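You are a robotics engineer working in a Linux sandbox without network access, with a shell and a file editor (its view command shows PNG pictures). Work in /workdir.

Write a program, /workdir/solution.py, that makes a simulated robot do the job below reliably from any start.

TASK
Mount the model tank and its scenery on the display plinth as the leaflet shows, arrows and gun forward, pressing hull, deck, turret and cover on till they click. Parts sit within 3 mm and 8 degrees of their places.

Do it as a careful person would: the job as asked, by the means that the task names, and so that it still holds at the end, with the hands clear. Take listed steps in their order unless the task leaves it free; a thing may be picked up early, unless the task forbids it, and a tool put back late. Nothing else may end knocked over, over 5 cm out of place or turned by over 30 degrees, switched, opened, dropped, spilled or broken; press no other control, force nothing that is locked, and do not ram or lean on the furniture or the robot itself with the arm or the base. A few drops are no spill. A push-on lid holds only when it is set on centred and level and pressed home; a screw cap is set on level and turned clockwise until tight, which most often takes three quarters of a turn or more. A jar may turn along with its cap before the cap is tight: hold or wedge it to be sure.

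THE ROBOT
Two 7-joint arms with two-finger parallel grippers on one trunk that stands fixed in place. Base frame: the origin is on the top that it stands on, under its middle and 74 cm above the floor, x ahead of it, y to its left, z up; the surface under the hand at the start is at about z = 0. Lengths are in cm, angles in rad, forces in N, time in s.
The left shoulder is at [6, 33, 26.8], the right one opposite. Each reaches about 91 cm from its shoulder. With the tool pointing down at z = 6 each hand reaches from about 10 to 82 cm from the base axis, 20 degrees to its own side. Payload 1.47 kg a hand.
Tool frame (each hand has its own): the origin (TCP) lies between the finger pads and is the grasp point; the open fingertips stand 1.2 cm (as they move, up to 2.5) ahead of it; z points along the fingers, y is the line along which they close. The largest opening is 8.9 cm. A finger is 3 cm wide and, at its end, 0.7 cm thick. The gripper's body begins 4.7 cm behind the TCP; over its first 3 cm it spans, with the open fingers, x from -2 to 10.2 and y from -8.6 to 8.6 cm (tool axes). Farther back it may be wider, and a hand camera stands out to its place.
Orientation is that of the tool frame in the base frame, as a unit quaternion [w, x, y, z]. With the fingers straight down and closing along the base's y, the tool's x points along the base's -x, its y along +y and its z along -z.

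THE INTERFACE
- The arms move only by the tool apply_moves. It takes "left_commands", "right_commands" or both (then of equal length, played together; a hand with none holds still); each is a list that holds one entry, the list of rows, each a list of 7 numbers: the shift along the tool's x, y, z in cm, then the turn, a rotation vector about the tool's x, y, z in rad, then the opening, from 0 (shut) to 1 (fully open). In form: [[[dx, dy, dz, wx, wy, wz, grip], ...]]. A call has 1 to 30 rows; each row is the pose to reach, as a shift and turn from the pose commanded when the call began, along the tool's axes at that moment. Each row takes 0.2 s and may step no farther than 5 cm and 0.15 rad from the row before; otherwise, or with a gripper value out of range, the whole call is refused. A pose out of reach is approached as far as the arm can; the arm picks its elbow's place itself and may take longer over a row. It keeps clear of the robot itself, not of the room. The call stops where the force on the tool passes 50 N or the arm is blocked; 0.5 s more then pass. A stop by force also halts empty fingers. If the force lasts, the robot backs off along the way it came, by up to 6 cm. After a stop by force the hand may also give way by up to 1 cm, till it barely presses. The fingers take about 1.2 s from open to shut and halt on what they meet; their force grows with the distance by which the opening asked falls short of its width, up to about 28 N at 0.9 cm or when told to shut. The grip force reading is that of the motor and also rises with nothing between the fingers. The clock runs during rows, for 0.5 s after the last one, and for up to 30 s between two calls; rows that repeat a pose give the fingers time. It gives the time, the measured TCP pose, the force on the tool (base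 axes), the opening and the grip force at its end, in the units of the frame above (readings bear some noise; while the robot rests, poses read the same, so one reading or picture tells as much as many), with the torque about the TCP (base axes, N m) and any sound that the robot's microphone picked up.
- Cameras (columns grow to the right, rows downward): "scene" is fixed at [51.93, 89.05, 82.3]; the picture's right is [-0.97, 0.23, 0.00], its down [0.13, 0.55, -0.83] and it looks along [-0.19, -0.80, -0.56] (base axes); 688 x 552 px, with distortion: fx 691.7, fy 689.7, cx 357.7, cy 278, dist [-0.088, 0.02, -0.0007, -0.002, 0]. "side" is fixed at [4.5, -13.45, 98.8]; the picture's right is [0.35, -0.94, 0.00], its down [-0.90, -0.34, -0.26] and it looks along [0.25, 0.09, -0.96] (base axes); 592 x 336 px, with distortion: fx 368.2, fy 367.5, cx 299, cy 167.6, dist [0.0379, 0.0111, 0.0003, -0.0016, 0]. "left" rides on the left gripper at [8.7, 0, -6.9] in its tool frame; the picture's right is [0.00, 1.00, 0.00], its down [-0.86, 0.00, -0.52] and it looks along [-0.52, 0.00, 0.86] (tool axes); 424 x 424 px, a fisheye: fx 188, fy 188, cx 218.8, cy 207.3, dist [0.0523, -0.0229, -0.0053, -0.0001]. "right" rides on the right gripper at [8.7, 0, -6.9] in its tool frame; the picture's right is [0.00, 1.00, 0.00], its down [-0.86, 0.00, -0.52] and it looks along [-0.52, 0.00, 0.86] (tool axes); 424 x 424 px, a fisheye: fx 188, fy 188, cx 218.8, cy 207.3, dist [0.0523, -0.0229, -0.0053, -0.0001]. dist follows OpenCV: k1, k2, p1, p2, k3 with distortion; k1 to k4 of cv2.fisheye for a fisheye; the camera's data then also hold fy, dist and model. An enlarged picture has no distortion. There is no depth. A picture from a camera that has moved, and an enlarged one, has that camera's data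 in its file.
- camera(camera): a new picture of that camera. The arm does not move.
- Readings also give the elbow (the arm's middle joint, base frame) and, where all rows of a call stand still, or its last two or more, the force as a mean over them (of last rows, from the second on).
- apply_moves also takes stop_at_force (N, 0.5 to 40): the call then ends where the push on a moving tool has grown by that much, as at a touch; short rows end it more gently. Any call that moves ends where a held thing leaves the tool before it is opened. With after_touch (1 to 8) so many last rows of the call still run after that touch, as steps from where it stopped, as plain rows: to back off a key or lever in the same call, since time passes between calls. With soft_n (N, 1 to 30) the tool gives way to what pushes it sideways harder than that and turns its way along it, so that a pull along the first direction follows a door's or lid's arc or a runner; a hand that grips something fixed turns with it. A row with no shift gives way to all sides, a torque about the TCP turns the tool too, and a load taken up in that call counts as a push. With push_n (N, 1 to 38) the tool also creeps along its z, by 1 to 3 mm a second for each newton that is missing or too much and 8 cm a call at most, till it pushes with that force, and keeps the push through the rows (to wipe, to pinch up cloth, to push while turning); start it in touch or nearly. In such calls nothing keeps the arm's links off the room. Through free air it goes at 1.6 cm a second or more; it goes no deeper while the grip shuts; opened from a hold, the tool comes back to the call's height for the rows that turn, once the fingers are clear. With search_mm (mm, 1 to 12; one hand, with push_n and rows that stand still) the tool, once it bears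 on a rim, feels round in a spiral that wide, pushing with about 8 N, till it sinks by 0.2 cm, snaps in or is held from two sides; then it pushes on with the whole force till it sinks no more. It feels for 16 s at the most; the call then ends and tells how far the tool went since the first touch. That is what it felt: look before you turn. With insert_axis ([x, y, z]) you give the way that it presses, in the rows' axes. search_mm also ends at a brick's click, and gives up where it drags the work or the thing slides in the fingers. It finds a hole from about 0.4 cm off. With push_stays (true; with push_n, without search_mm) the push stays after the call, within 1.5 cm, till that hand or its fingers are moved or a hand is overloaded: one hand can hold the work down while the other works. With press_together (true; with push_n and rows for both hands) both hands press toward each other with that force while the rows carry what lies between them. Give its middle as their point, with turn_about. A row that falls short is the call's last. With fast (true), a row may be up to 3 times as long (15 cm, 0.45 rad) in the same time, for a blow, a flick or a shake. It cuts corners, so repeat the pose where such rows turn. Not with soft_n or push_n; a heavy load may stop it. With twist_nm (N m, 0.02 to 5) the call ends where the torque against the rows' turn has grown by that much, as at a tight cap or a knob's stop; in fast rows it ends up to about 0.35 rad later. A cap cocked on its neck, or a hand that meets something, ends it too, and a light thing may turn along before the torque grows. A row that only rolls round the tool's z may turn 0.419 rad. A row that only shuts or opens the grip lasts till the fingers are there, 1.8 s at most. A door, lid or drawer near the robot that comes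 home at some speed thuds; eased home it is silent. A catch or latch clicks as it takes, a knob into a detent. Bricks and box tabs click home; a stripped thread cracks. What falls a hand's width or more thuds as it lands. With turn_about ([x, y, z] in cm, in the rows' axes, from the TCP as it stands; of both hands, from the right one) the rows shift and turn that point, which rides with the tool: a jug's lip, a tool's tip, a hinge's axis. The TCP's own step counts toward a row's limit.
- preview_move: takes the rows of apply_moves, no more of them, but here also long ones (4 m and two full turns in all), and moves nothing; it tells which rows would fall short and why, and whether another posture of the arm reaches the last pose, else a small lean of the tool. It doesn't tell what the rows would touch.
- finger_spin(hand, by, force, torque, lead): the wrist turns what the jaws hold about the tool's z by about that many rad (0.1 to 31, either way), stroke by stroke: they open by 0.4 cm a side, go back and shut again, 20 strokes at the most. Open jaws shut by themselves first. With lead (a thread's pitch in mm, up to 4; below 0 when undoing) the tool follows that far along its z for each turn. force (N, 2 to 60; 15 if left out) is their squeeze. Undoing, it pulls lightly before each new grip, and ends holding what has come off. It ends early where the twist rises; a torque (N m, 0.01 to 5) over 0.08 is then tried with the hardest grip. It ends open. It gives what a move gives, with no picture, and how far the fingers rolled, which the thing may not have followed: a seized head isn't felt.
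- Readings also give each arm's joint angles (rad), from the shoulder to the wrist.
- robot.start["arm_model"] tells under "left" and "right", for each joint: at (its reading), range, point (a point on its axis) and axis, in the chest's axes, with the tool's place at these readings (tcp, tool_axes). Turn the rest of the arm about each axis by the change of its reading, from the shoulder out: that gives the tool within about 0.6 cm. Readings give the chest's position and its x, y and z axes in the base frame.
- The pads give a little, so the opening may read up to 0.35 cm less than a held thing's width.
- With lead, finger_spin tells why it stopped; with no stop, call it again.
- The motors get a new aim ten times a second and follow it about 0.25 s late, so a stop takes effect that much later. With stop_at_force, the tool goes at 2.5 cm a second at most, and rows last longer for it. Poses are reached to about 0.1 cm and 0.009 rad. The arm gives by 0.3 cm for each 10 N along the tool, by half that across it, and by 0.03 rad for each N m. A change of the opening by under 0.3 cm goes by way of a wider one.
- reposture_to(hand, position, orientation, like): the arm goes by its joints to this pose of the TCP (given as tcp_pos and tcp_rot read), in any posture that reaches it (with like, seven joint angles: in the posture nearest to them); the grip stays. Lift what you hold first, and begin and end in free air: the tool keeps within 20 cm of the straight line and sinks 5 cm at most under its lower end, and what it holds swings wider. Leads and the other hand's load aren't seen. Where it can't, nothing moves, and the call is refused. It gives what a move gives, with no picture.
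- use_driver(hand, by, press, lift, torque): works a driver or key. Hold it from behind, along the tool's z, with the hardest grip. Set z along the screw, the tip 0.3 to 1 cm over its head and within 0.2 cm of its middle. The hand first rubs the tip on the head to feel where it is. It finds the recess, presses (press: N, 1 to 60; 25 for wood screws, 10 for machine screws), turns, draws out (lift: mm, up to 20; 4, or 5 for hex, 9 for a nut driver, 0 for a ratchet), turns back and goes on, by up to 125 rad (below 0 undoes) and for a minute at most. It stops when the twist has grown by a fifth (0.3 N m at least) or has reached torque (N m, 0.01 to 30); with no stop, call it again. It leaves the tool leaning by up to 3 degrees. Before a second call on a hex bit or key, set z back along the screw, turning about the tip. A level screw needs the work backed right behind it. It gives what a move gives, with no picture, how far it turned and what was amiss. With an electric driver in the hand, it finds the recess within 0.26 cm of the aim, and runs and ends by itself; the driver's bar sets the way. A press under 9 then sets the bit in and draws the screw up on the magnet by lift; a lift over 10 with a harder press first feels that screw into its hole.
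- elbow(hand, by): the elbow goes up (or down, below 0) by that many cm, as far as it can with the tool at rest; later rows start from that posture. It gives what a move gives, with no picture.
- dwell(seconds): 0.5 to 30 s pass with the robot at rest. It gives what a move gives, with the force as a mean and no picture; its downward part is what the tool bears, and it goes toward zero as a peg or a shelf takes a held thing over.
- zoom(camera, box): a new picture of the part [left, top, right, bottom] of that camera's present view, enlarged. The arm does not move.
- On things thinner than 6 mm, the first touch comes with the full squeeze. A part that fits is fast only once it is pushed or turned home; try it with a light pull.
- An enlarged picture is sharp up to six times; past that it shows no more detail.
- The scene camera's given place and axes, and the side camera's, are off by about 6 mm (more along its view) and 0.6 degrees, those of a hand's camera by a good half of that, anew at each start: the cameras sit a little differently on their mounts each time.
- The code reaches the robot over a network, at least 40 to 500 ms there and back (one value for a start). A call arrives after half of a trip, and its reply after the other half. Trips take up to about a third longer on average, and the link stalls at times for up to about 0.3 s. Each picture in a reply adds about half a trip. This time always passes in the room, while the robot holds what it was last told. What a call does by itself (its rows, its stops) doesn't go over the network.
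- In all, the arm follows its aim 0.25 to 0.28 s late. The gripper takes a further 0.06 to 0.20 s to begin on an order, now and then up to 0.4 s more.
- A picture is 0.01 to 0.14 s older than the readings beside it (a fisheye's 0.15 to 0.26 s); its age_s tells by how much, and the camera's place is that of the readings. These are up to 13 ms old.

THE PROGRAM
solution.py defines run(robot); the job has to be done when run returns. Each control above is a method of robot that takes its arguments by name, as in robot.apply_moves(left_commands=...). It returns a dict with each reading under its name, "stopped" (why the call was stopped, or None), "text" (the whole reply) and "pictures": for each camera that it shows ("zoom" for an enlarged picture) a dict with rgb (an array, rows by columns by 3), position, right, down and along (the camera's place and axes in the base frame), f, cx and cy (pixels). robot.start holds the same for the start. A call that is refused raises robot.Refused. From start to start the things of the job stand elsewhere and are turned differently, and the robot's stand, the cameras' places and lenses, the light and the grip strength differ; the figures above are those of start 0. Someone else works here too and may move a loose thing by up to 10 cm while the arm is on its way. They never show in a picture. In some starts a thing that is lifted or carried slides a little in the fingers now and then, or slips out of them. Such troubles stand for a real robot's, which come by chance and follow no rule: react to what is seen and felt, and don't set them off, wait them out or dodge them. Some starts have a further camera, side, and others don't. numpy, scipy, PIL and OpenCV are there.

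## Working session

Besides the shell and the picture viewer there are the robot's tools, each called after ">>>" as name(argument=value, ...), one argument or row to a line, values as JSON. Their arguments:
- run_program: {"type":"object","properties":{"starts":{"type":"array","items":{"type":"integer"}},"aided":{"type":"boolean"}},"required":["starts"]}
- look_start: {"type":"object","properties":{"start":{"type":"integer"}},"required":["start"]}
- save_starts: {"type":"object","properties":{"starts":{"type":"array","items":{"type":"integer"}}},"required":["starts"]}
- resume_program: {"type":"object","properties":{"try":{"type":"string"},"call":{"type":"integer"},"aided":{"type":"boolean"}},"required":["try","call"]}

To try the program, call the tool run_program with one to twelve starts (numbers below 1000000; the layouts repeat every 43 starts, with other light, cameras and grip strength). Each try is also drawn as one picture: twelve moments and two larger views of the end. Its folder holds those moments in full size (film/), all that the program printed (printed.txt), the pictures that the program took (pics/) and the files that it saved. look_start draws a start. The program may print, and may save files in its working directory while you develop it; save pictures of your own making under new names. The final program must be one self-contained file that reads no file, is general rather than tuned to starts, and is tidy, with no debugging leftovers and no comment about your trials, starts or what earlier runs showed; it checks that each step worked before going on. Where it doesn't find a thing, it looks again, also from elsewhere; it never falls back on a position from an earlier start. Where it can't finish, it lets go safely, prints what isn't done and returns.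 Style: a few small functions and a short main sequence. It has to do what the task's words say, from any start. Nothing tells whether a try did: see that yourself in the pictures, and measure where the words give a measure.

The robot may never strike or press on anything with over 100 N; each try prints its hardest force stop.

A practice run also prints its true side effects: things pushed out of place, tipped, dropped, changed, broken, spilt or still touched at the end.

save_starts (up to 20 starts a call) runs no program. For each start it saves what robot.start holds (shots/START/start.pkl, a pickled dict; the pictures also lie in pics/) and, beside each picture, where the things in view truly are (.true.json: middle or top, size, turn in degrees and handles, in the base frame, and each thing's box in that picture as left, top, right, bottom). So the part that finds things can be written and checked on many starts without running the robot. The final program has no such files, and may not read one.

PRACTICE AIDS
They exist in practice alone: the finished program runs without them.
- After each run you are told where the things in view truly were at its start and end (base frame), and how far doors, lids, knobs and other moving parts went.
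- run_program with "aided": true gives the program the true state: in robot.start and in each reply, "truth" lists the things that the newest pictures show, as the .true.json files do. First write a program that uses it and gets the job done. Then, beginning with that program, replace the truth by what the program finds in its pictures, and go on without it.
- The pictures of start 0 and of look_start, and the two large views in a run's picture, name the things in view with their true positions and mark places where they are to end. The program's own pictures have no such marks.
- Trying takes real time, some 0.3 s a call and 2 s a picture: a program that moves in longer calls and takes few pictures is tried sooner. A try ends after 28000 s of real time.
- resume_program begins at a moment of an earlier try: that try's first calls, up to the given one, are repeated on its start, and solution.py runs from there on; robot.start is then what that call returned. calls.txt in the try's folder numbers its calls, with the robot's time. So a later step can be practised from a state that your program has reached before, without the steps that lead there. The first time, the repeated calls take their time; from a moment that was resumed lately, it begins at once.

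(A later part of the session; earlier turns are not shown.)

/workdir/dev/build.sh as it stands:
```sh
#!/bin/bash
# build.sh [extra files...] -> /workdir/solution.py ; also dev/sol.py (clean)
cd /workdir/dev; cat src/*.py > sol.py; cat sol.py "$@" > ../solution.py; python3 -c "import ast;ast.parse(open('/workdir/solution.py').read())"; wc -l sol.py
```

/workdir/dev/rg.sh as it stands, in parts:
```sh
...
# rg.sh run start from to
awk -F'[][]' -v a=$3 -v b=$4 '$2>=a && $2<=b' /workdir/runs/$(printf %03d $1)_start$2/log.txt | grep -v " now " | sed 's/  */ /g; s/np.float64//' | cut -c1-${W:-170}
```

>>> run_program(
  starts=[1001,1002,1003,1004,1005,1006,1007,1008,1009,1010,1011,1012],
)

```text
start 1001: the program ran to its end; ended at 743 s after 354 calls; force stops 0; side effects: none; picture: runs/054_start1001/film.png
truly, at the start (base frame, cm): display plinth middle [32.5, -25.9, 1.2], turned -89.0 degrees; miniature brick wall middle [48.7, -28.1, 1.2], turned -174.0 degrees; name plate middle [39.3, -43.4, 1.0], turned -60.0 degrees; miniature fir tree middle [21.1, -18.3, 2.1], turned 36.0 degrees; miniature oil drums middle [24.0, 2.6, 0.9], turned 52.0 degrees; tracked lower hull middle [16.6, -46.6, 0.9], turned 23.0 degrees; model deck middle [43.2, -35.0, 0.5], turned 158.0 degrees; model turret middle [29.6, -42.3, 0.7], turned 163.0 degrees; clear display cover middle [35.1, -8.5, 2.9], turned 3.0 degrees; toy tank carton middle [67.0, 9.1, 15.0], turned -92.0 degrees; display case leaflet middle [63.6, -30.5, 13.3], turned -92.0 degrees; toy tank carton middle [67.0, 9.5, 5.0], turned -89.0 degrees; turret roof middle [36.5, 25.1, 0.8], turned -84.0 degrees; commander figure middle [45.0, 26.0, 1.7], turned -90.0 degrees
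truly, at the end (base frame, cm): display plinth middle [32.6, -25.8, 1.2], turned -89.0 degrees; miniature brick wall middle [34.1, -18.6, 2.5], turned -89.0 degrees; name plate middle [30.7, -18.9, 2.3], turned 91.0 degrees; miniature fir tree middle [34.1, -33.9, 3.4], turned -13.0 degrees; miniature oil drums middle [31.5, -33.8, 2.2], turned 91.0 degrees; tracked lower hull middle [32.6, -26.6, 2.7], turned -89.0 degrees; model deck middle [32.6, -26.6, 3.8], turned -89.0 degrees; model turret middle [32.6, -23.5, 4.6], turned -89.0 degrees; clear display cover middle [32.6, -25.8, 3.9], turned 91.0 degrees; toy tank leaflet middle [63.9, 45.5, 13.3], turned -90.0 degrees
Setback: the drums slipped out of the fingers.
Setback: the tree slipped out of the fingers.
All parts are mounted.

start 1002: the program ran to its end; ended at 709 s after 300 calls; force stops 0; side effects: none; picture: runs/054_start1002/film.png
truly, at the start (base frame, cm): display plinth middle [18.8, 2.3, 1.2], turned 165.0 degrees; miniature brick wall middle [42.8, -32.5, 1.2], turned -100.0 degrees; name plate middle [43.2, -3.8, 1.0], turned -153.0 degrees; miniature fir tree middle [25.7, -7.1, 2.1], turned 33.0 degrees; miniature oil drums middle [27.7, 17.6, 0.9], turned 142.0 degrees; tracked lower hull middle [6.1, -23.7, 0.9], turned -16.0 degrees; model deck middle [27.3, -24.2, 0.5], turned -89.0 degrees; model turret middle [30.1, -13.6, 0.7], turned -19.0 degrees; clear display cover middle [38.2, 12.8, 2.9], turned -89.0 degrees; toy tank carton middle [62.0, 29.1, 15.0], turned -92.0 degrees; display case leaflet middle [58.6, -6.3, 13.3], turned -88.0 degrees; toy tank carton middle [62.0, 29.5, 5.0], turned -89.0 degrees; commander figure middle [40.0,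 46.0, 1.7], turned -90.0 degrees; turret roof middle [31.6, 45.1, 0.8], turned -84.0 degrees; toy turret middle [22.0, 45.1, 1.0], turned -95.0 degrees
truly, at the end (base frame, cm): display plinth middle [19.0, 2.0, 1.2], turned 165.0 degrees; miniature brick wall middle [25.5, -1.5, 2.5], turned 165.0 degrees; name plate middle [26.1, 1.9, 2.3], turned -14.0 degrees; miniature fir tree middle [10.9, 2.8, 3.4], turned 12.0 degrees; miniature oil drums middle [11.6, 5.3, 2.2], turned 165.0 degrees; tracked lower hull middle [18.2, 2.2, 2.7], turned 165.0 degrees; model deck middle [18.2, 2.2, 3.8], turned 165.0 degrees; model turret middle [21.2, 1.4, 4.6], turned 165.0 degrees; clear display cover middle [19.0, 2.0, 3.9], turned 165.0 degrees; toy tank carton middle [62.0, 29.1, 15.0], turned -92.0 degrees; toy tank leaflet middle [58.9, 65.5, 13.3], turned -90.0 degrees; commander figure middle [40.0, 46.0, 1.7], turned -90.0 degrees
All parts are mounted.

start 1003: the program ran to its end; ended at 807 s after 416 calls; force stops 0; side effects: none; picture: runs/054_start1003/film.png
truly, at the start (base frame, cm): display plinth middle [21.5, -11.1, 1.2], turned 174.0 degrees; miniature brick wall middle [36.4, -25.2, 1.2], turned -112.0 degrees; name plate middle [49.5, -35.2, 1.0], turned -178.0 degrees; miniature fir tree middle [50.3, -12.2, 2.1], turned 179.0 degrees; miniature oil drums middle [47.9, -30.6, 0.9], turned 151.0 degrees; tracked lower hull middle [24.1, -24.4, 0.9], turned -12.0 degrees; model deck middle [52.9, -44.1, 0.5], turned -173.0 degrees; model turret middle [35.1, -35.2, 0.7], turned 76.0 degrees; clear display cover middle [27.3, 10.2, 2.9], turned 119.0 degrees; display case leaflet middle [64.7, -14.7, 13.3],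 turned -90.0 degrees; toy tank carton middle [67.0, 19.1, 15.0], turned -92.0 degrees; toy tank carton middle [67.0, 19.5, 5.0], turned -89.0 degrees
truly, at the end (base frame, cm): display plinth middle [22.1, -11.1, 1.2], turned 174.0 degrees; miniature brick wall middle [29.1, -13.5, 2.5], turned -6.0 degrees; name plate middle [29.1, -10.1, 2.3], turned 174.0 degrees; miniature fir tree middle [13.9, -11.6, 3.4], turned 123.0 degrees; miniature oil drums middle [14.3, -9.0, 2.2], turned -6.0 degrees; tracked lower hull middle [21.3, -11.1, 2.7], turned 174.0 degrees; model deck middle [21.3, -11.1, 3.8], turned 174.0 degrees; model turret middle [24.3, -11.4, 4.6], turned 174.0 degrees; clear display cover middle [22.1, -11.1, 3.9], turned -6.0 degrees; toy tank leaflet middle [63.9, 55.5, 13.3], turned -90.0 degrees
Setback: the wall slipped out of the fingers.
Setback: the deck did not show at the expected place.
Setback: the fingers met something on their way down to the deck.
Setback: the turret slipped out of the fingers.
All parts are mounted.

start 1004: the program ran to its end; ended at 609 s after 273 calls; force stops 0; side effects: none; picture: runs/054_start1004/film.png
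truly, at the start (base frame, cm): display plinth middle [27.2, -30.2, 1.2], turned -136.0 degrees; miniature brick wall middle [54.3, -64.5, 1.2], turned -58.0 degrees; name plate middle [24.5, -42.6, 1.0], turned 156.0 degrees; miniature fir tree middle [45.7, -41.6, 2.1], turned 162.0 degrees; miniature oil drums middle [39.9, -44.5, 0.9], turned -159.0 degrees; tracked lower hull middle [11.5, -46.6, 0.9], turned 29.0 degrees; model deck middle [38.7, -59.6, 0.5], turned -166.0 degrees; model turret middle [9.5, -63.5, 0.7], turned 9.0 degrees; clear display cover middle [34.0, -11.6, 2.9], turned -163.0 degrees; toy tank carton middle [67.0, -0.9, 15.0], turned -92.0 degrees; turret roof middle [36.5, 15.1, 0.8], turned -84.0 degrees; commander figure middle [45.0, 16.0, 1.7], turned -90.0 degrees; toy turret middle [27.0, 15.1, 1.0], turned -95.0 degrees; toy tank carton middle [67.0, -0.5, 5.0], turned -89.0 degrees
truly, at the end (base frame, cm): display plinth middle [27.5, -30.3, 1.2], turned -135.0 degrees; miniature brick wall middle [33.8, -26.4, 2.5], turned 45.0 degrees; name plate middle [31.1, -24.2, 2.3], turned -135.0 degrees; miniature fir tree middle [22.7, -37.0, 3.4], turned 18.0 degrees; miniature oil drums middle [20.9, -35.0, 2.2], turned 45.0 degrees; tracked lower hull middle [26.9, -30.9, 2.7], turned -135.0 degrees; model deck middle [26.9, -30.9, 3.8], turned -135.0 degrees; model turret middle [29.1, -28.7, 4.6], turned -135.0 degrees; clear display cover middle [27.5, -30.3, 3.9], turned -135.0 degrees; toy tank leaflet middle [63.9, 35.5, 13.3], turned -90.0 degrees
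All parts are mounted.

start 1005: the program ran to its end; ended at 556 s after 292 calls; force stops 0; side effects: none; picture: runs/054_start1005/film.png
truly, at the start (base frame, cm): display plinth middle [17.9, -11.0, 1.2], turned 171.0 degrees; miniature brick wall middle [34.8, -10.9, 1.2], turned -150.0 degrees; name plate middle [42.1, -10.7, 1.0], turned -64.0 degrees; miniature fir tree middle [31.7, -16.4, 2.1], turned 48.0 degrees; miniature oil drums middle [33.7, -21.8, 0.9], turned 113.0 degrees; tracked lower hull middle [22.3, -23.5, 0.9], turned -58.0 degrees; model deck middle [34.8, -29.5, 0.5], turned 170.0 degrees; model turret middle [45.6, -30.2, 0.7], turned -71.0 degrees; clear display cover middle [26.6, 10.5, 2.9], turned 52.0 degrees; display case leaflet middle [62.5, -7.0, 13.3], turned -91.0 degrees; toy tank carton middle [67.0, 29.1, 15.0], turned -92.0 degrees; toy tank carton middle [67.0, 29.5, 5.0], turned -89.0 degrees
truly, at the end (base frame, cm): display plinth middle [18.6, -11.0, 1.2], turned 170.0 degrees; miniature brick wall middle [25.4, -13.8, 2.5], turned 170.0 degrees; name plate middle [25.7, -10.4, 2.3], turned 170.0 degrees; miniature fir tree middle [10.4, -10.9, 3.4], turned 115.0 degrees; miniature oil drums middle [10.9, -8.3, 2.2], turned 170.0 degrees; tracked lower hull middle [17.8, -10.8, 2.7], turned 170.0 degrees; model deck middle [17.8, -10.8, 3.8], turned 171.0 degrees; model turret middle [20.8, -11.3, 4.6], turned 170.0 degrees; clear display cover middle [18.6, -11.0, 3.9], turned -10.0 degrees; toy tank carton middle [67.0, 29.1, 15.0], turned -92.0 degrees; commander figure middle [45.0, 46.0, 1.7], turned -90.0 degrees
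Setback: the deck slipped out of the fingers.
All parts are mounted.

start 1006: the program ran to its end; ended at 561 s after 262 calls; force stops 0; side effects: none; picture: runs/054_start1006/film.png
truly, at the start (base frame, cm): display plinth middle [30.7, -21.1, 1.2], turned -179.0 degrees; miniature brick wall middle [38.4, -37.8, 1.2], turned 155.0 degrees; name plate middle [38.5, -44.6, 1.0], turned -63.0 degrees; miniature fir tree middle [31.2, -29.0, 2.1], turned 117.0 degrees; miniature oil drums middle [48.8, -24.3, 0.9], turned -75.0 degrees; tracked lower hull middle [28.6, -50.3, 0.9], turned -67.0 degrees; model deck middle [48.2, -51.9, 0.5], turned 37.0 degrees; model turret middle [15.1, -46.9, 0.7], turned 44.0 degrees; clear display cover middle [31.2, -1.2, 2.9], turned -15.0 degrees; toy tank carton middle [67.0, 9.1, 15.0], turned -92.0 degrees; display case leaflet middle [64.7, -26.9, 13.3], turned -90.0 degrees; toy tank carton middle [67.0, 9.5, 5.0], turned -89.0 degrees; turret roof middle [36.5, 25.1, 0.8], turned -84.0 degrees; commander figure middle [45.0, 26.0, 1.7], turned -90.0 degrees
truly, at the end (base frame, cm): display plinth middle [31.1, -21.1, 1.2], turned -179.0 degrees; miniature brick wall middle [38.3, -22.6, 2.5], turned -179.0 degrees; name plate middle [38.0, -19.2, 2.3], turned 1.0 degrees; miniature fir tree middle [23.0, -22.5, 3.4], turned -149.0 degrees; miniature oil drums middle [23.1, -20.0, 2.2], turned -179.0 degrees; tracked lower hull middle [30.3, -21.1, 2.7], turned -179.0 degrees; model deck middle [30.3, -21.1, 3.8], turned -179.0 degrees; model turret middle [33.4, -21.0, 4.6], turned -179.0 degrees; clear display cover middle [31.1, -21.1, 3.9], turned 1.0 degrees; toy tank leaflet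 middle [63.9, 45.5, 13.3], turned -90.0 degrees
All parts are mounted.

start 1007: the program ran to its end; ended at 625 s after 269 calls; force stops 0; side effects: none; picture: runs/054_start1007/film.png
truly, at the start (base frame, cm): display plinth middle [29.2, -6.4, 1.2], turned 167.0 degrees; miniature brick wall middle [42.7, -17.7, 1.2], turned 88.0 degrees; name plate middle [41.7, -27.7, 1.0], turned -136.0 degrees; miniature fir tree middle [45.8, -1.7, 2.1], turned -38.0 degrees; miniature oil drums middle [41.2, -40.5, 0.9], turned -6.0 degrees; tracked lower hull middle [20.5, -30.1, 0.9], turned -14.0 degrees; model deck middle [22.9, -20.7, 0.5], turned 146.0 degrees; model turret middle [35.1, -36.0, 0.7], turned -101.0 degrees; clear display cover middle [28.0, 9.9, 2.9], turned -35.0 degrees; display case leaflet middle [63.7, -14.0, 13.3], turned -91.0 degrees; toy tank carton middle [67.0, 24.1, 15.0], turned -92.0 degrees
truly, at the end (base frame, cm): display plinth middle [29.5, -6.8, 1.2], turned 166.0 degrees; miniature brick wall middle [36.1, -10.1, 2.5], turned -14.0 degrees; name plate middle [36.6, -6.6, 2.3], turned 166.0 degrees; miniature fir tree middle [21.3, -6.1, 3.4], turned -127.0 degrees; miniature oil drums middle [22.0, -3.6, 2.2], turned -14.0 degrees; tracked lower hull middle [28.7, -6.6, 2.7], turned 166.0 degrees; model deck middle [28.7, -6.6, 3.8], turned 166.0 degrees; model turret middle [31.7, -7.3, 4.6], turned 166.0 degrees; clear display cover middle [29.5, -6.8, 3.9], turned 166.0 degrees; toy tank leaflet middle [63.9, 60.5, 13.3], turned -90.0 degrees
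All parts are mounted.

start 1008: the program ran to its end; ended at 577 s after 291 calls; force stops 0; side effects: none; picture: runs/054_start1008/film.png
truly, at the start (base frame, cm): display plinth middle [27.6, -37.1, 1.2], turned 6.0 degrees; miniature brick wall middle [49.4, -64.9, 1.2], turned -64.0 degrees; name plate middle [42.8, -21.0, 1.0], turned -51.0 degrees; miniature fir tree middle [48.8, -39.9, 2.1], turned -156.0 degrees; miniature oil drums middle [44.2, -63.3, 0.9], turned 57.0 degrees; tracked lower hull middle [24.1, -49.2, 0.9], turned -33.0 degrees; model deck middle [17.1, -62.8, 0.5], turned -6.0 degrees; model turret middle [34.2, -71.2, 0.7], turned -32.0 degrees; clear display cover middle [19.1, -17.5, 2.9], turned -135.0 degrees; toy tank carton middle [67.0, -10.9, 15.0], turned -92.0 degrees; commander figure middle [45.0, 6.0, 1.7], turned -90.0 degrees; turret roof middle [36.5, 5.1, 0.8], turned -84.0 degrees; toy tank carton middle [67.0, -10.5, 5.0], turned -89.0 degrees; toy turret middle [27.0, 5.1, 1.0], turned -95.0 degrees; toy tank leaflet middle [63.9, 25.5, 13.3], turned -90.0 degrees; toy tank chassis middle [28.5, 22.5, 3.0], turned -90.0 degrees
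truly, at the end (base frame, cm): display plinth middle [27.8, -37.3, 1.2], turned 5.0 degrees; miniature brick wall middle [20.4, -36.2, 2.5], turned -175.0 degrees; name plate middle [21.1, -39.7, 2.3], turned -175.0 degrees; miniature fir tree middle [35.7, -35.2, 3.4], turned -120.0 degrees; miniature oil drums middle [35.8, -37.8, 2.2], turned -175.0 degrees; tracked lower hull middle [28.6, -37.2, 2.7], turned 6.0 degrees; model deck middle [28.5, -37.2, 3.8], turned 5.0 degrees; model turret middle [25.5, -37.5, 4.6], turned 6.0 degrees; clear display cover middle [27.8, -37.3, 3.9], turned -175.0 degrees
All parts are mounted.

start 1009: the program ran to its end; ended at 565 s after 297 calls; force stops 0; side effects: none; picture: runs/054_start1009/film.png
truly, at the start (base frame, cm): display plinth middle [24.4, -7.6, 1.2], turned -92.0 degrees; miniature brick wall middle [42.6, -20.4, 1.2], turned 130.0 degrees; name plate middle [37.8, -21.2, 1.0], turned 60.0 degrees; miniature fir tree middle [27.3, -30.2, 2.1], turned -105.0 degrees; miniature oil drums middle [49.2, -20.9, 0.9], turned -122.0 degrees; tracked lower hull middle [16.0, -21.0, 0.9], turned -101.0 degrees; model deck middle [39.2, -8.1, 0.5], turned 117.0 degrees; model turret middle [52.9, -33.8, 0.7], turned 168.0 degrees; clear display cover middle [39.8, 8.9, 2.9], turned 124.0 degrees; display case leaflet middle [62.3, -6.9, 13.3], turned -89.0 degrees; toy tank carton middle [67.0, 29.1, 15.0], turned -92.0 degrees
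truly, at the end (base frame, cm): display plinth middle [24.4, -7.6, 1.2], turned -91.0 degrees; miniature brick wall middle [26.3, -0.4, 2.5], turned -91.0 degrees; name plate middle [22.8, -0.6, 2.3], turned 89.0 degrees; miniature fir tree middle [25.5, -15.7, 3.4], turned -120.0 degrees; miniature oil drums middle [22.9, -15.6, 2.2], turned 89.0 degrees; tracked lower hull middle [24.4, -8.4, 2.7], turned -91.0 degrees; model deck middle [24.4, -8.4, 3.8], turned -91.0 degrees; model turret middle [24.4, -5.4, 4.6], turned -91.0 degrees; clear display cover middle [24.4, -7.6, 3.9], turned 89.0 degrees; toy tank carton middle [67.0, 29.1, 15.0], turned -92.0 degrees; commander figure middle [45.0, 46.0, 1.7], turned -90.0 degrees
Setback: the right arm was stopped on its way.
Setback: the turret slipped out of the fingers.
All parts are mounted.

start 1010: the program ran to its end; ended at 581 s after 306 calls; force stops 0; side effects: none; picture: runs/054_start1010/film.png
truly, at the start (base frame, cm): display plinth middle [21.9, -31.7, 1.2], turned 79.0 degrees; miniature brick wall middle [43.1, -44.8, 1.2], turned -57.0 degrees; name plate middle [24.3, -52.6, 1.0], turned -169.0 degrees; miniature fir tree middle [42.7, -13.2, 2.1], turned 115.0 degrees; miniature oil drums middle [49.2, -47.8, 0.9], turned -155.0 degrees; tracked lower hull middle [12.9, -50.8, 0.9], turned 57.0 degrees; model deck middle [36.4, -33.1, 0.5], turned 79.0 degrees; model turret middle [32.4, -48.3, 0.7], turned -85.0 degrees; clear display cover middle [33.4, -9.0, 2.9], turned -89.0 degrees; toy tank carton middle [67.0, 9.1, 15.0], turned -92.0 degrees; display case leaflet middle [63.6, -26.8, 13.3], turned -89.0 degrees; toy tank carton middle [67.0, 9.5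, 5.0], turned -89.0 degrees
truly, at the end (base frame, cm): display plinth middle [21.9, -32.1, 1.2], turned 80.0 degrees; miniature brick wall middle [18.9, -38.9, 2.5], turned 80.0 degrees; name plate middle [22.4, -39.2, 2.3], turned 80.0 degrees; miniature fir tree middle [22.1, -23.9, 3.4], turned 1.0 degrees; miniature oil drums middle [24.6, -24.5, 2.2], turned 80.0 degrees; tracked lower hull middle [22.0, -31.3, 2.7], turned 79.0 degrees; model deck middle [22.0, -31.3, 3.8], turned 79.0 degrees; model turret middle [21.6, -34.3, 4.6], turned 82.0 degrees; clear display cover middle [21.9, -32.1, 3.9], turned -100.0 degrees; toy tank leaflet middle [63.9, 45.5, 13.3], turned -90.0 degrees
Setback: the hull slipped out of the fingers.
All parts are mounted.

start 1011: the program ran to its end; ended at 2056 s after 838 calls; force stops 5, the hardest at 69 N; side effects: none; picture: runs/054_start1011/film.png
truly, at the start (base frame, cm): display plinth middle [27.4, -3.2, 1.2], turned -86.0 degrees; miniature brick wall middle [44.0, -7.1, 1.2], turned 146.0 degrees; name plate middle [19.6, -7.1, 1.0], turned 21.0 degrees; miniature fir tree middle [48.2, 17.4, 2.1], turned 171.0 degrees; miniature oil drums middle [42.3, -22.5, 0.9], turned 78.0 degrees; tracked lower hull middle [18.3, -26.1, 0.9], turned 76.0 degrees; model deck middle [30.1, -31.2, 0.5], turned 54.0 degrees; model turret middle [47.2, -32.2, 0.7], turned 119.0 degrees; clear display cover middle [29.8, 23.0, 2.9], turned 116.0 degrees; display case leaflet middle [64.6, -7.4, 13.3], turned -91.0 degrees; toy tank carton middle [67.0, 29.1, 15.0], turned -92.0 degrees
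truly, at the end (base frame, cm): display plinth middle [27.4, -3.1, 1.2], turned -85.0 degrees; miniature brick wall middle [28.5, 4.2, 2.5], turned 95.0 degrees; name plate middle [25.1, 3.6, 2.3], turned 95.0 degrees; miniature fir tree middle [29.4, -11.1, 3.4], turned -11.0 degrees; miniature oil drums middle [26.9, -11.2, 2.2], turned 95.0 degrees; tracked lower hull middle [27.5, -4.0, 2.7], turned -85.0 degrees; model deck middle [27.5, -3.9, 3.8], turned -85.0 degrees; model turret middle [27.2, -0.9, 4.6], turned -85.0 degrees; clear display cover middle [27.4, -3.1, 3.9], turned 95.0 degrees; toy tank carton middle [67.0, 29.1, 15.0], turned -92.0 degrees; commander figure middle [45.0, 46.0, 1.7], turned -90.0 degrees
Setback: the cover slipped out of the fingers.
Setback: the fingers met something on their way down to the cover.
Setback: the left arm was stopped on its way.
Setback: the right arm was stopped on its way.
Setback: the left arm was stopped on its way.
Setback: the left arm was stopped on its way.
Setback: the cover did not show at the expected place.
Setback: the left arm was stopped on its way.
Setback: the cover did not show at the expected place.
Setback: the cover did not turn up in any view.
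All parts are mounted.

start 1012: the program ran to its end; ended at 577 s after 283 calls; force stops 0; side effects: none; picture: runs/054_start1012/film.png
truly, at the start (base frame, cm): display plinth middle [20.8, -3.7, 1.2], turned 91.0 degrees; miniature brick wall middle [45.7, -15.1, 1.2], turned 144.0 degrees; name plate middle [32.3, -11.4, 1.0], turned -171.0 degrees; miniature fir tree middle [42.2, -3.6, 2.1], turned -149.0 degrees; miniature oil drums middle [13.0, -9.6, 0.9], turned 67.0 degrees; tracked lower hull middle [25.7, -30.2, 0.9], turned 101.0 degrees; model deck middle [34.4, -19.9, 0.5], turned 2.0 degrees; model turret middle [38.8, -29.9, 0.7], turned -25.0 degrees; clear display cover middle [25.8, 18.1, 2.9], turned 150.0 degrees; display case leaflet middle [63.9, -12.5, 13.3], turned -90.0 degrees; toy tank carton middle [67.0, 24.1, 15.0], turned -92.0 degrees; toy tank carton middle [67.0, 24.5, 5.0], turned -89.0 degrees; turret roof middle [36.5, 40.1, 0.8], turned -84.0 degrees; commander figure middle [45.0, 41.0, 1.7], turned -90.0 degrees; toy turret middle [27.0, 40.1, 1.0], turned -95.0 degrees
truly, at the end (base frame, cm): display plinth middle [21.0, -2.8, 1.2], turned 90.0 degrees; miniature brick wall middle [19.3, -10.0, 2.5], turned 90.0 degrees; name plate middle [22.8, -9.7, 2.3], turned -90.0 degrees; miniature fir tree middle [19.6, 5.3, 3.4], turned 123.0 degrees; miniature oil drums middle [22.2, 5.2, 2.2], turned 90.0 degrees; tracked lower hull middle [21.0, -2.0, 2.7], turned 90.0 degrees; model deck middle [21.0, -2.0, 3.8], turned 90.0 degrees; model turret middle [21.0, -5.1, 4.6], turned 91.0 degrees; clear display cover middle [21.0, -2.8, 3.9], turned 90.0 degrees; toy tank leaflet middle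 [63.9, 60.5, 13.3], turned -90.0 degrees
All parts are mounted.
```

View /workdir/runs/054_start1011/film.png

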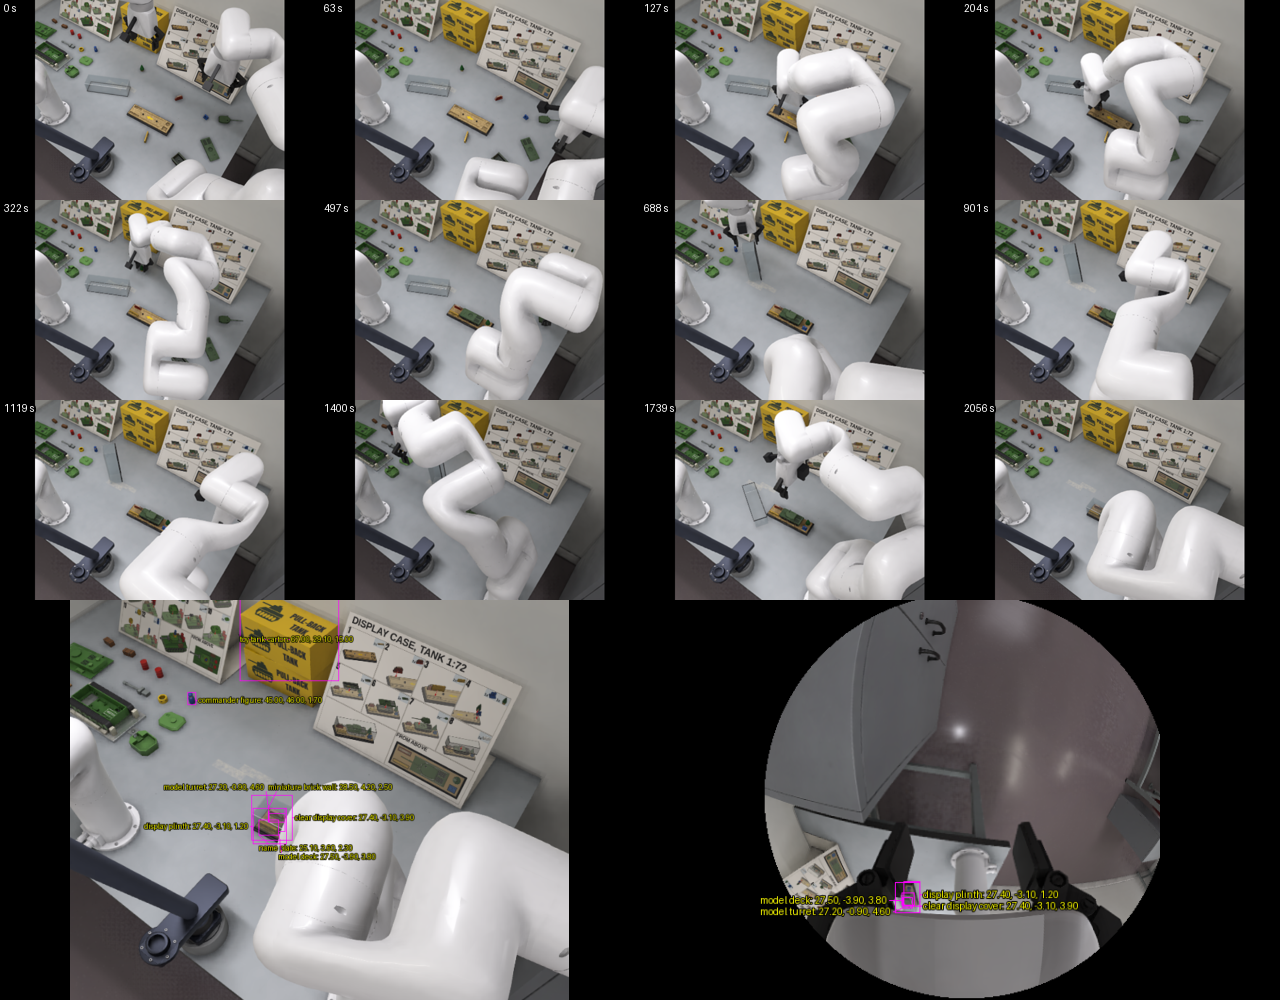

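```bash
cd /workdir/runs/054_start1011; ls . film; ls pics | wc -l; grep -v "apply_moves$\|zoom$\|camera$\|preview_move$" calls.txt | cut -c1-200 | head -40; ls pics | grep png | sed 's/.png//' | tr '\n' ' ' | cut -c1-3000
```

```text
.:
calls.txt
film
film.png
pics
printed.txt
solution.py

film:
00_0s.png
01_63s.png
02_127s.png
03_204s.png
04_322s.png
05_497s.png
06_688s.png
07_901s.png
08_1119s.png
09_1400s.png
10_1739s.png
11_2056s.png
604
594 1376.2 s elbow
631 1464.3 s elbow
656 1538.0 s elbow
665 1562.9 s elbow
714 1713.4 s elbow
729 1751.8 s elbow
000_left 000_right 000_scene 000_side 006_right 009_right 012_right 015_right 018_right 021_zoom 023_zoom 026_zoom 028_zoom 031_zoom 033_zoom 036_zoom 038_zoom 041_zoom 043_zoom 046_zoom 048_zoom 051_zoom 053_zoom 056_zoom 058_zoom 061_zoom 063_zoom 067_zoom 070_zoom 074_zoom 077_zoom 081_zoom 084_zoom 091_zoom 094_zoom 103_zoom 119_zoom 123_zoom 131_zoom 147_zoom 151_zoom 158_zoom 174_zoom 178_zoom 187_zoom 201_zoom 202_zoom 203_zoom 204_zoom 205_zoom 207_zoom 208_zoom 213_zoom 216_zoom 224_zoom 237_zoom 240_zoom 249_zoom 263_zoom 267_zoom 274_zoom 287_zoom 290_zoom 301_right 303_zoom 305_zoom 307_zoom 308_zoom 309_zoom 310_zoom 311_zoom 314_zoom 315_zoom 320_zoom 323_zoom 326_zoom 330_zoom 333_zoom 336_zoom 341_zoom 344_zoom 380_right 382_zoom 384_zoom 386_zoom 389_zoom 391_right 393_zoom 395_zoom 397_right 399_right 401_zoom 403_zoom 406_zoom 408_zoom 410_right 412_zoom 414_zoom 416_zoom 418_zoom 421_zoom 423_zoom 425_zoom 426_zoom 427_zoom 428_zoom 429_zoom 431_zoom 432_zoom 442_right 444_zoom 446_zoom 448_zoom 450_zoom 452_zoom 454_zoom 456_right 458_right 461_zoom 463_zoom 465_zoom 467_zoom 469_right 471_zoom 473_zoom 475_zoom 477_zoom 479_right 482_zoom 484_zoom 486_zoom 487_zoom 488_zoom 489_zoom 490_zoom 492_zoom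 493_zoom 501_right 504_zoom 506_zoom 508_zoom 509_zoom 510_zoom 511_zoom 512_zoom 514_zoom 515_zoom 524_right 526_zoom 528_zoom 531_zoom 533_zoom 535_right 537_zoom 539_zoom 541_zoom 543_zoom 545_right 547_right 550_zoom 552_zoom 554_zoom 556_zoom 558_right 560_zoom 562_zoom 564_zoom 566_zoom 568_zoom 570_zoom 573_zoom 574_zoom 575_zoom 576_zoom 577_zoom 579_zoom 580_zoom 589_right 591_zoom 593_zoom 595_zoom 597_zoom 599_zoom 601_zoom 604_right 606_right 608_zoom 610_zoom 612_zoom 614_zoom 616_zoom 618_zoom 620_right 622_zoom 624_zoom 626_zoom 628_zoom 631_right 633_zoom 635_zoom 637_zoom 638_zoom 639_zoom 640_zoom 641_zoom 643_zoom 644_zoom 648_zoom 654_right 656_zoom 658_zoom 661_zoom 663_zoom 665_zoom 667_zoom 669_right 671_zoom 673_zoom 675_zoom 676_zoom 677_zoom 678_zoom 679_zoom 681_zoom 682_zoom 692_right 695_zoom 697_zoom 699_zoom 701_zoom 703_right 705_zoom 707_zoom 709_zoom 711_zoom 713_right 715_right 718_zoom 720_zoom 722_zoom 725_zoom 728_zoom 730_zoom 732_right 734_zoom 736_zoom 738_zoom 740_zoom 742_zoom 744_zoom 746_zoom 747_zoom 748_zoom 749_zoom 750_zoom 752_zoom 753_zoom 758_zoom 763_right 765_zoom 767_zoom 769_right 771_zoom 773_zoom 775_right 778_zoom 780_zoom 782_zoom 784_zoom 786_zoom 789_zoom 791_right 794_zoom 796_zoom 798_zoom 800_zoom 802_right 804_zoom 806_zoom 809_right 811_zoom 813_zoom 815_zoom 817_zoom 820_right 822_zoom 824_zoom 826_zoom 827_zoom 828_zoom 829_zoom 830_zoom 832_zoom 833_zoom 837_zoom 840_zoom 874_right 876_zoom 878_zoom 882_zoom 885_zoom 892_zoom 
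```

```bash
cd /workdir/dev; ./build.sh harness.py
```

```text
1275 sol.py
```

>>> run_program(
  starts=[1011,1009,1003],
  aided=true,
)

```text
start 1011: the program ran to its end; ended at 1656 s after 613 calls; force stops 0; side effects: none; picture: runs/055_start1011/film.png
truly, at the start (base frame, cm): display plinth middle [27.4, -3.2, 1.2], turned -86.0 degrees; miniature brick wall middle [44.0, -7.1, 1.2], turned 146.0 degrees; name plate middle [19.6, -7.1, 1.0], turned 21.0 degrees; miniature fir tree middle [48.2, 17.4, 2.1], turned 171.0 degrees; miniature oil drums middle [42.3, -22.5, 0.9], turned 78.0 degrees; tracked lower hull middle [18.3, -26.1, 0.9], turned 76.0 degrees; model deck middle [30.1, -31.2, 0.5], turned 54.0 degrees; model turret middle [47.2, -32.2, 0.7], turned 119.0 degrees; clear display cover middle [29.8, 23.0, 2.9], turned 116.0 degrees; display case leaflet middle [64.6, -7.4, 13.3], turned -91.0 degrees; toy tank carton middle [67.0, 29.1, 15.0], turned -92.0 degrees
truly, at the end (base frame, cm): display plinth middle [27.5, -3.2, 1.2], turned -85.0 degrees; miniature brick wall middle [28.6, 4.1, 2.5], turned 95.0 degrees; name plate middle [25.1, 3.6, 2.3], turned 95.0 degrees; miniature fir tree middle [41.9, 2.9, 0.8], turned 99.0 degrees; miniature oil drums middle [26.8, -11.2, 2.2], turned 94.0 degrees; tracked lower hull middle [18.3, -26.1, 0.9], turned 76.0 degrees; model deck middle [30.1, -31.2, 0.5], turned 54.0 degrees; model turret middle [47.2, -32.2, 0.7], turned 119.0 degrees; clear display cover middle [30.3, 22.2, 2.9], turned 115.0 degrees; toy tank carton middle [67.0, 29.1, 15.0], turned -92.0 degrees; commander figure middle [45.0, 46.0, 1.7], turned -90.0 degrees
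Setback: the tree slipped out of the fingers.
Setback: the tree did not turn up in any view.
Setback: the tree did not show at the expected place.
Setback: the tree slipped out of the fingers.
Not mounted: tree, hull, deck, turret, cover.

start 1009: the program ran to its end; ended at 520 s after 270 calls; force stops 0; side effects: none; picture: runs/055_start1009/film.png
truly, at the start (base frame, cm): display plinth middle [24.4, -7.6, 1.2], turned -92.0 degrees; miniature brick wall middle [42.6, -20.4, 1.2], turned 130.0 degrees; name plate middle [37.8, -21.2, 1.0], turned 60.0 degrees; miniature fir tree middle [27.3, -30.2, 2.1], turned -105.0 degrees; miniature oil drums middle [49.2, -20.9, 0.9], turned -122.0 degrees; tracked lower hull middle [16.0, -21.0, 0.9], turned -101.0 degrees; model deck middle [39.2, -8.1, 0.5], turned 117.0 degrees; model turret middle [52.9, -33.8, 0.7], turned 168.0 degrees; clear display cover middle [39.8, 8.9, 2.9], turned 124.0 degrees; display case leaflet middle [62.3, -6.9, 13.3], turned -89.0 degrees; toy tank carton middle [67.0, 29.1, 15.0], turned -92.0 degrees
truly, at the end (base frame, cm): display plinth middle [24.4, -7.5, 1.2], turned -92.0 degrees; miniature brick wall middle [26.3, -0.4, 2.5], turned -92.0 degrees; name plate middle [22.9, -0.6, 2.3], turned 88.0 degrees; miniature fir tree middle [25.5, -15.7, 3.4], turned -90.0 degrees; miniature oil drums middle [22.9, -15.5, 2.2], turned 88.0 degrees; tracked lower hull middle [24.4, -8.4, 2.7], turned -92.0 degrees; model deck middle [24.4, -8.3, 3.8], turned -92.0 degrees; model turret middle [24.5, -5.3, 4.6], turned -92.0 degrees; clear display cover middle [24.4, -7.5, 3.9], turned 88.0 degrees; toy tank carton middle [67.0, 29.1, 15.0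], turned -92.0 degrees; commander figure middle [45.0, 46.0, 1.7], turned -90.0 degrees
All parts are mounted.

start 1003: the program ran to its end; ended at 942 s after 454 calls; force stops 0; side effects: none; picture: runs/055_start1003/film.png
truly, at the start (base frame, cm): display plinth middle [21.5, -11.1, 1.2], turned 174.0 degrees; miniature brick wall middle [36.4, -25.2, 1.2], turned -112.0 degrees; name plate middle [49.5, -35.2, 1.0], turned -178.0 degrees; miniature fir tree middle [50.3, -12.2, 2.1], turned 179.0 degrees; miniature oil drums middle [47.9, -30.6, 0.9], turned 151.0 degrees; tracked lower hull middle [24.1, -24.4, 0.9], turned -12.0 degrees; model deck middle [52.9, -44.1, 0.5], turned -173.0 degrees; model turret middle [35.1, -35.2, 0.7], turned 76.0 degrees; clear display cover middle [27.3, 10.2, 2.9], turned 119.0 degrees; display case leaflet middle [64.7, -14.7, 13.3], turned -90.0 degrees; toy tank carton middle [67.0, 19.1, 15.0], turned -92.0 degrees; toy tank carton middle [67.0, 19.5, 5.0], turned -89.0 degrees
truly, at the end (base frame, cm): display plinth middle [22.2, -11.2, 1.2], turned 174.0 degrees; miniature brick wall middle [29.2, -13.6, 2.5], turned -6.0 degrees; name plate middle [29.2, -10.1, 2.3], turned -6.0 degrees; miniature fir tree middle [14.0, -11.6, 3.4], turned 106.0 degrees; miniature oil drums middle [14.4, -9.1, 2.2], turned -6.0 degrees; tracked lower hull middle [21.4, -11.1, 2.7], turned 174.0 degrees; model deck middle [21.4, -11.1, 3.8], turned 174.0 degrees; model turret middle [24.4, -11.4, 4.6], turned 174.0 degrees; clear display cover middle [22.2, -11.2, 3.9], turned -6.0 degrees; toy tank leaflet middle [63.9, 55.5, 13.3], turned -90.0 degrees
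Setback: the wall slipped out of the fingers.
Setback: the fingers did not close on the wall.
Setback: the fingers met something on their way down to the wall.
Setback: the name plate slipped out of the fingers.
All parts are mounted.
```

```bash
cd /workdir/dev; sed -n '/===== cover/,$p' ../runs/055_start1011/log.txt | sed 's/  */ /g; s/np.float64//' | cut -c1-170 | head -70;  sed -n '/===== turret/,/===== cover/p' ../runs/055_start1009/log.txt | sed 's/  */ /g; s/np.float64//' | cut -c1-170
```

```text
[210] ===== turret t 435.6
[211] choose 9 ('right', [50.59, -33.33, 3.18, -0.17, 0.21], [24.46, -8.27, 7.08, 1.54, 0.21], (4.3))
[213] measure turret 0.88 fit moved 0.14 ('err', [-0.08, 0.09, 0.0, 0.04])
[216] measure turret 0.78 fit moved 0.08 ('err', [-0.0, 0.13, 0.0, 0.17])
[220] MOVED model turret [52.9, -33.8, 0.7] 168.0 -> [52.8, -33.9, 1.5] 168.0 0
[221] picked w 3.43 16.7 2.81
[223] measure plinth 0.62 fit moved 0.02 ('err', [0.05, 0.1, 0.0, 0.15])
[226] MOVED model turret [24.6, -5.3, 6.0] -91.0 -> [24.5, -5.3, 4.9] -92.0 0
[226] touch -0.36 [0.9, -0.4, -0.3] 2 ('off', [-0.03, 0.02, 0.2, 0.0], 'tilt', 0)
[227] light grip 4.5
[228] MOVED model turret [24.5, -5.3, 4.9] -92.0 -> [24.5, -5.3, 4.6] -92.0 0
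[228] touch -0.01 [0.0, -0.5, 0.6] 3 ('off', [0.07, -0.08, 0.0, 0.0], 'tilt', 0)
[232] DONE turret ('off', [0.07, -0.08, 0.0, 0.0], 'tilt', 0)
[232] ===== cover t 475.7
```

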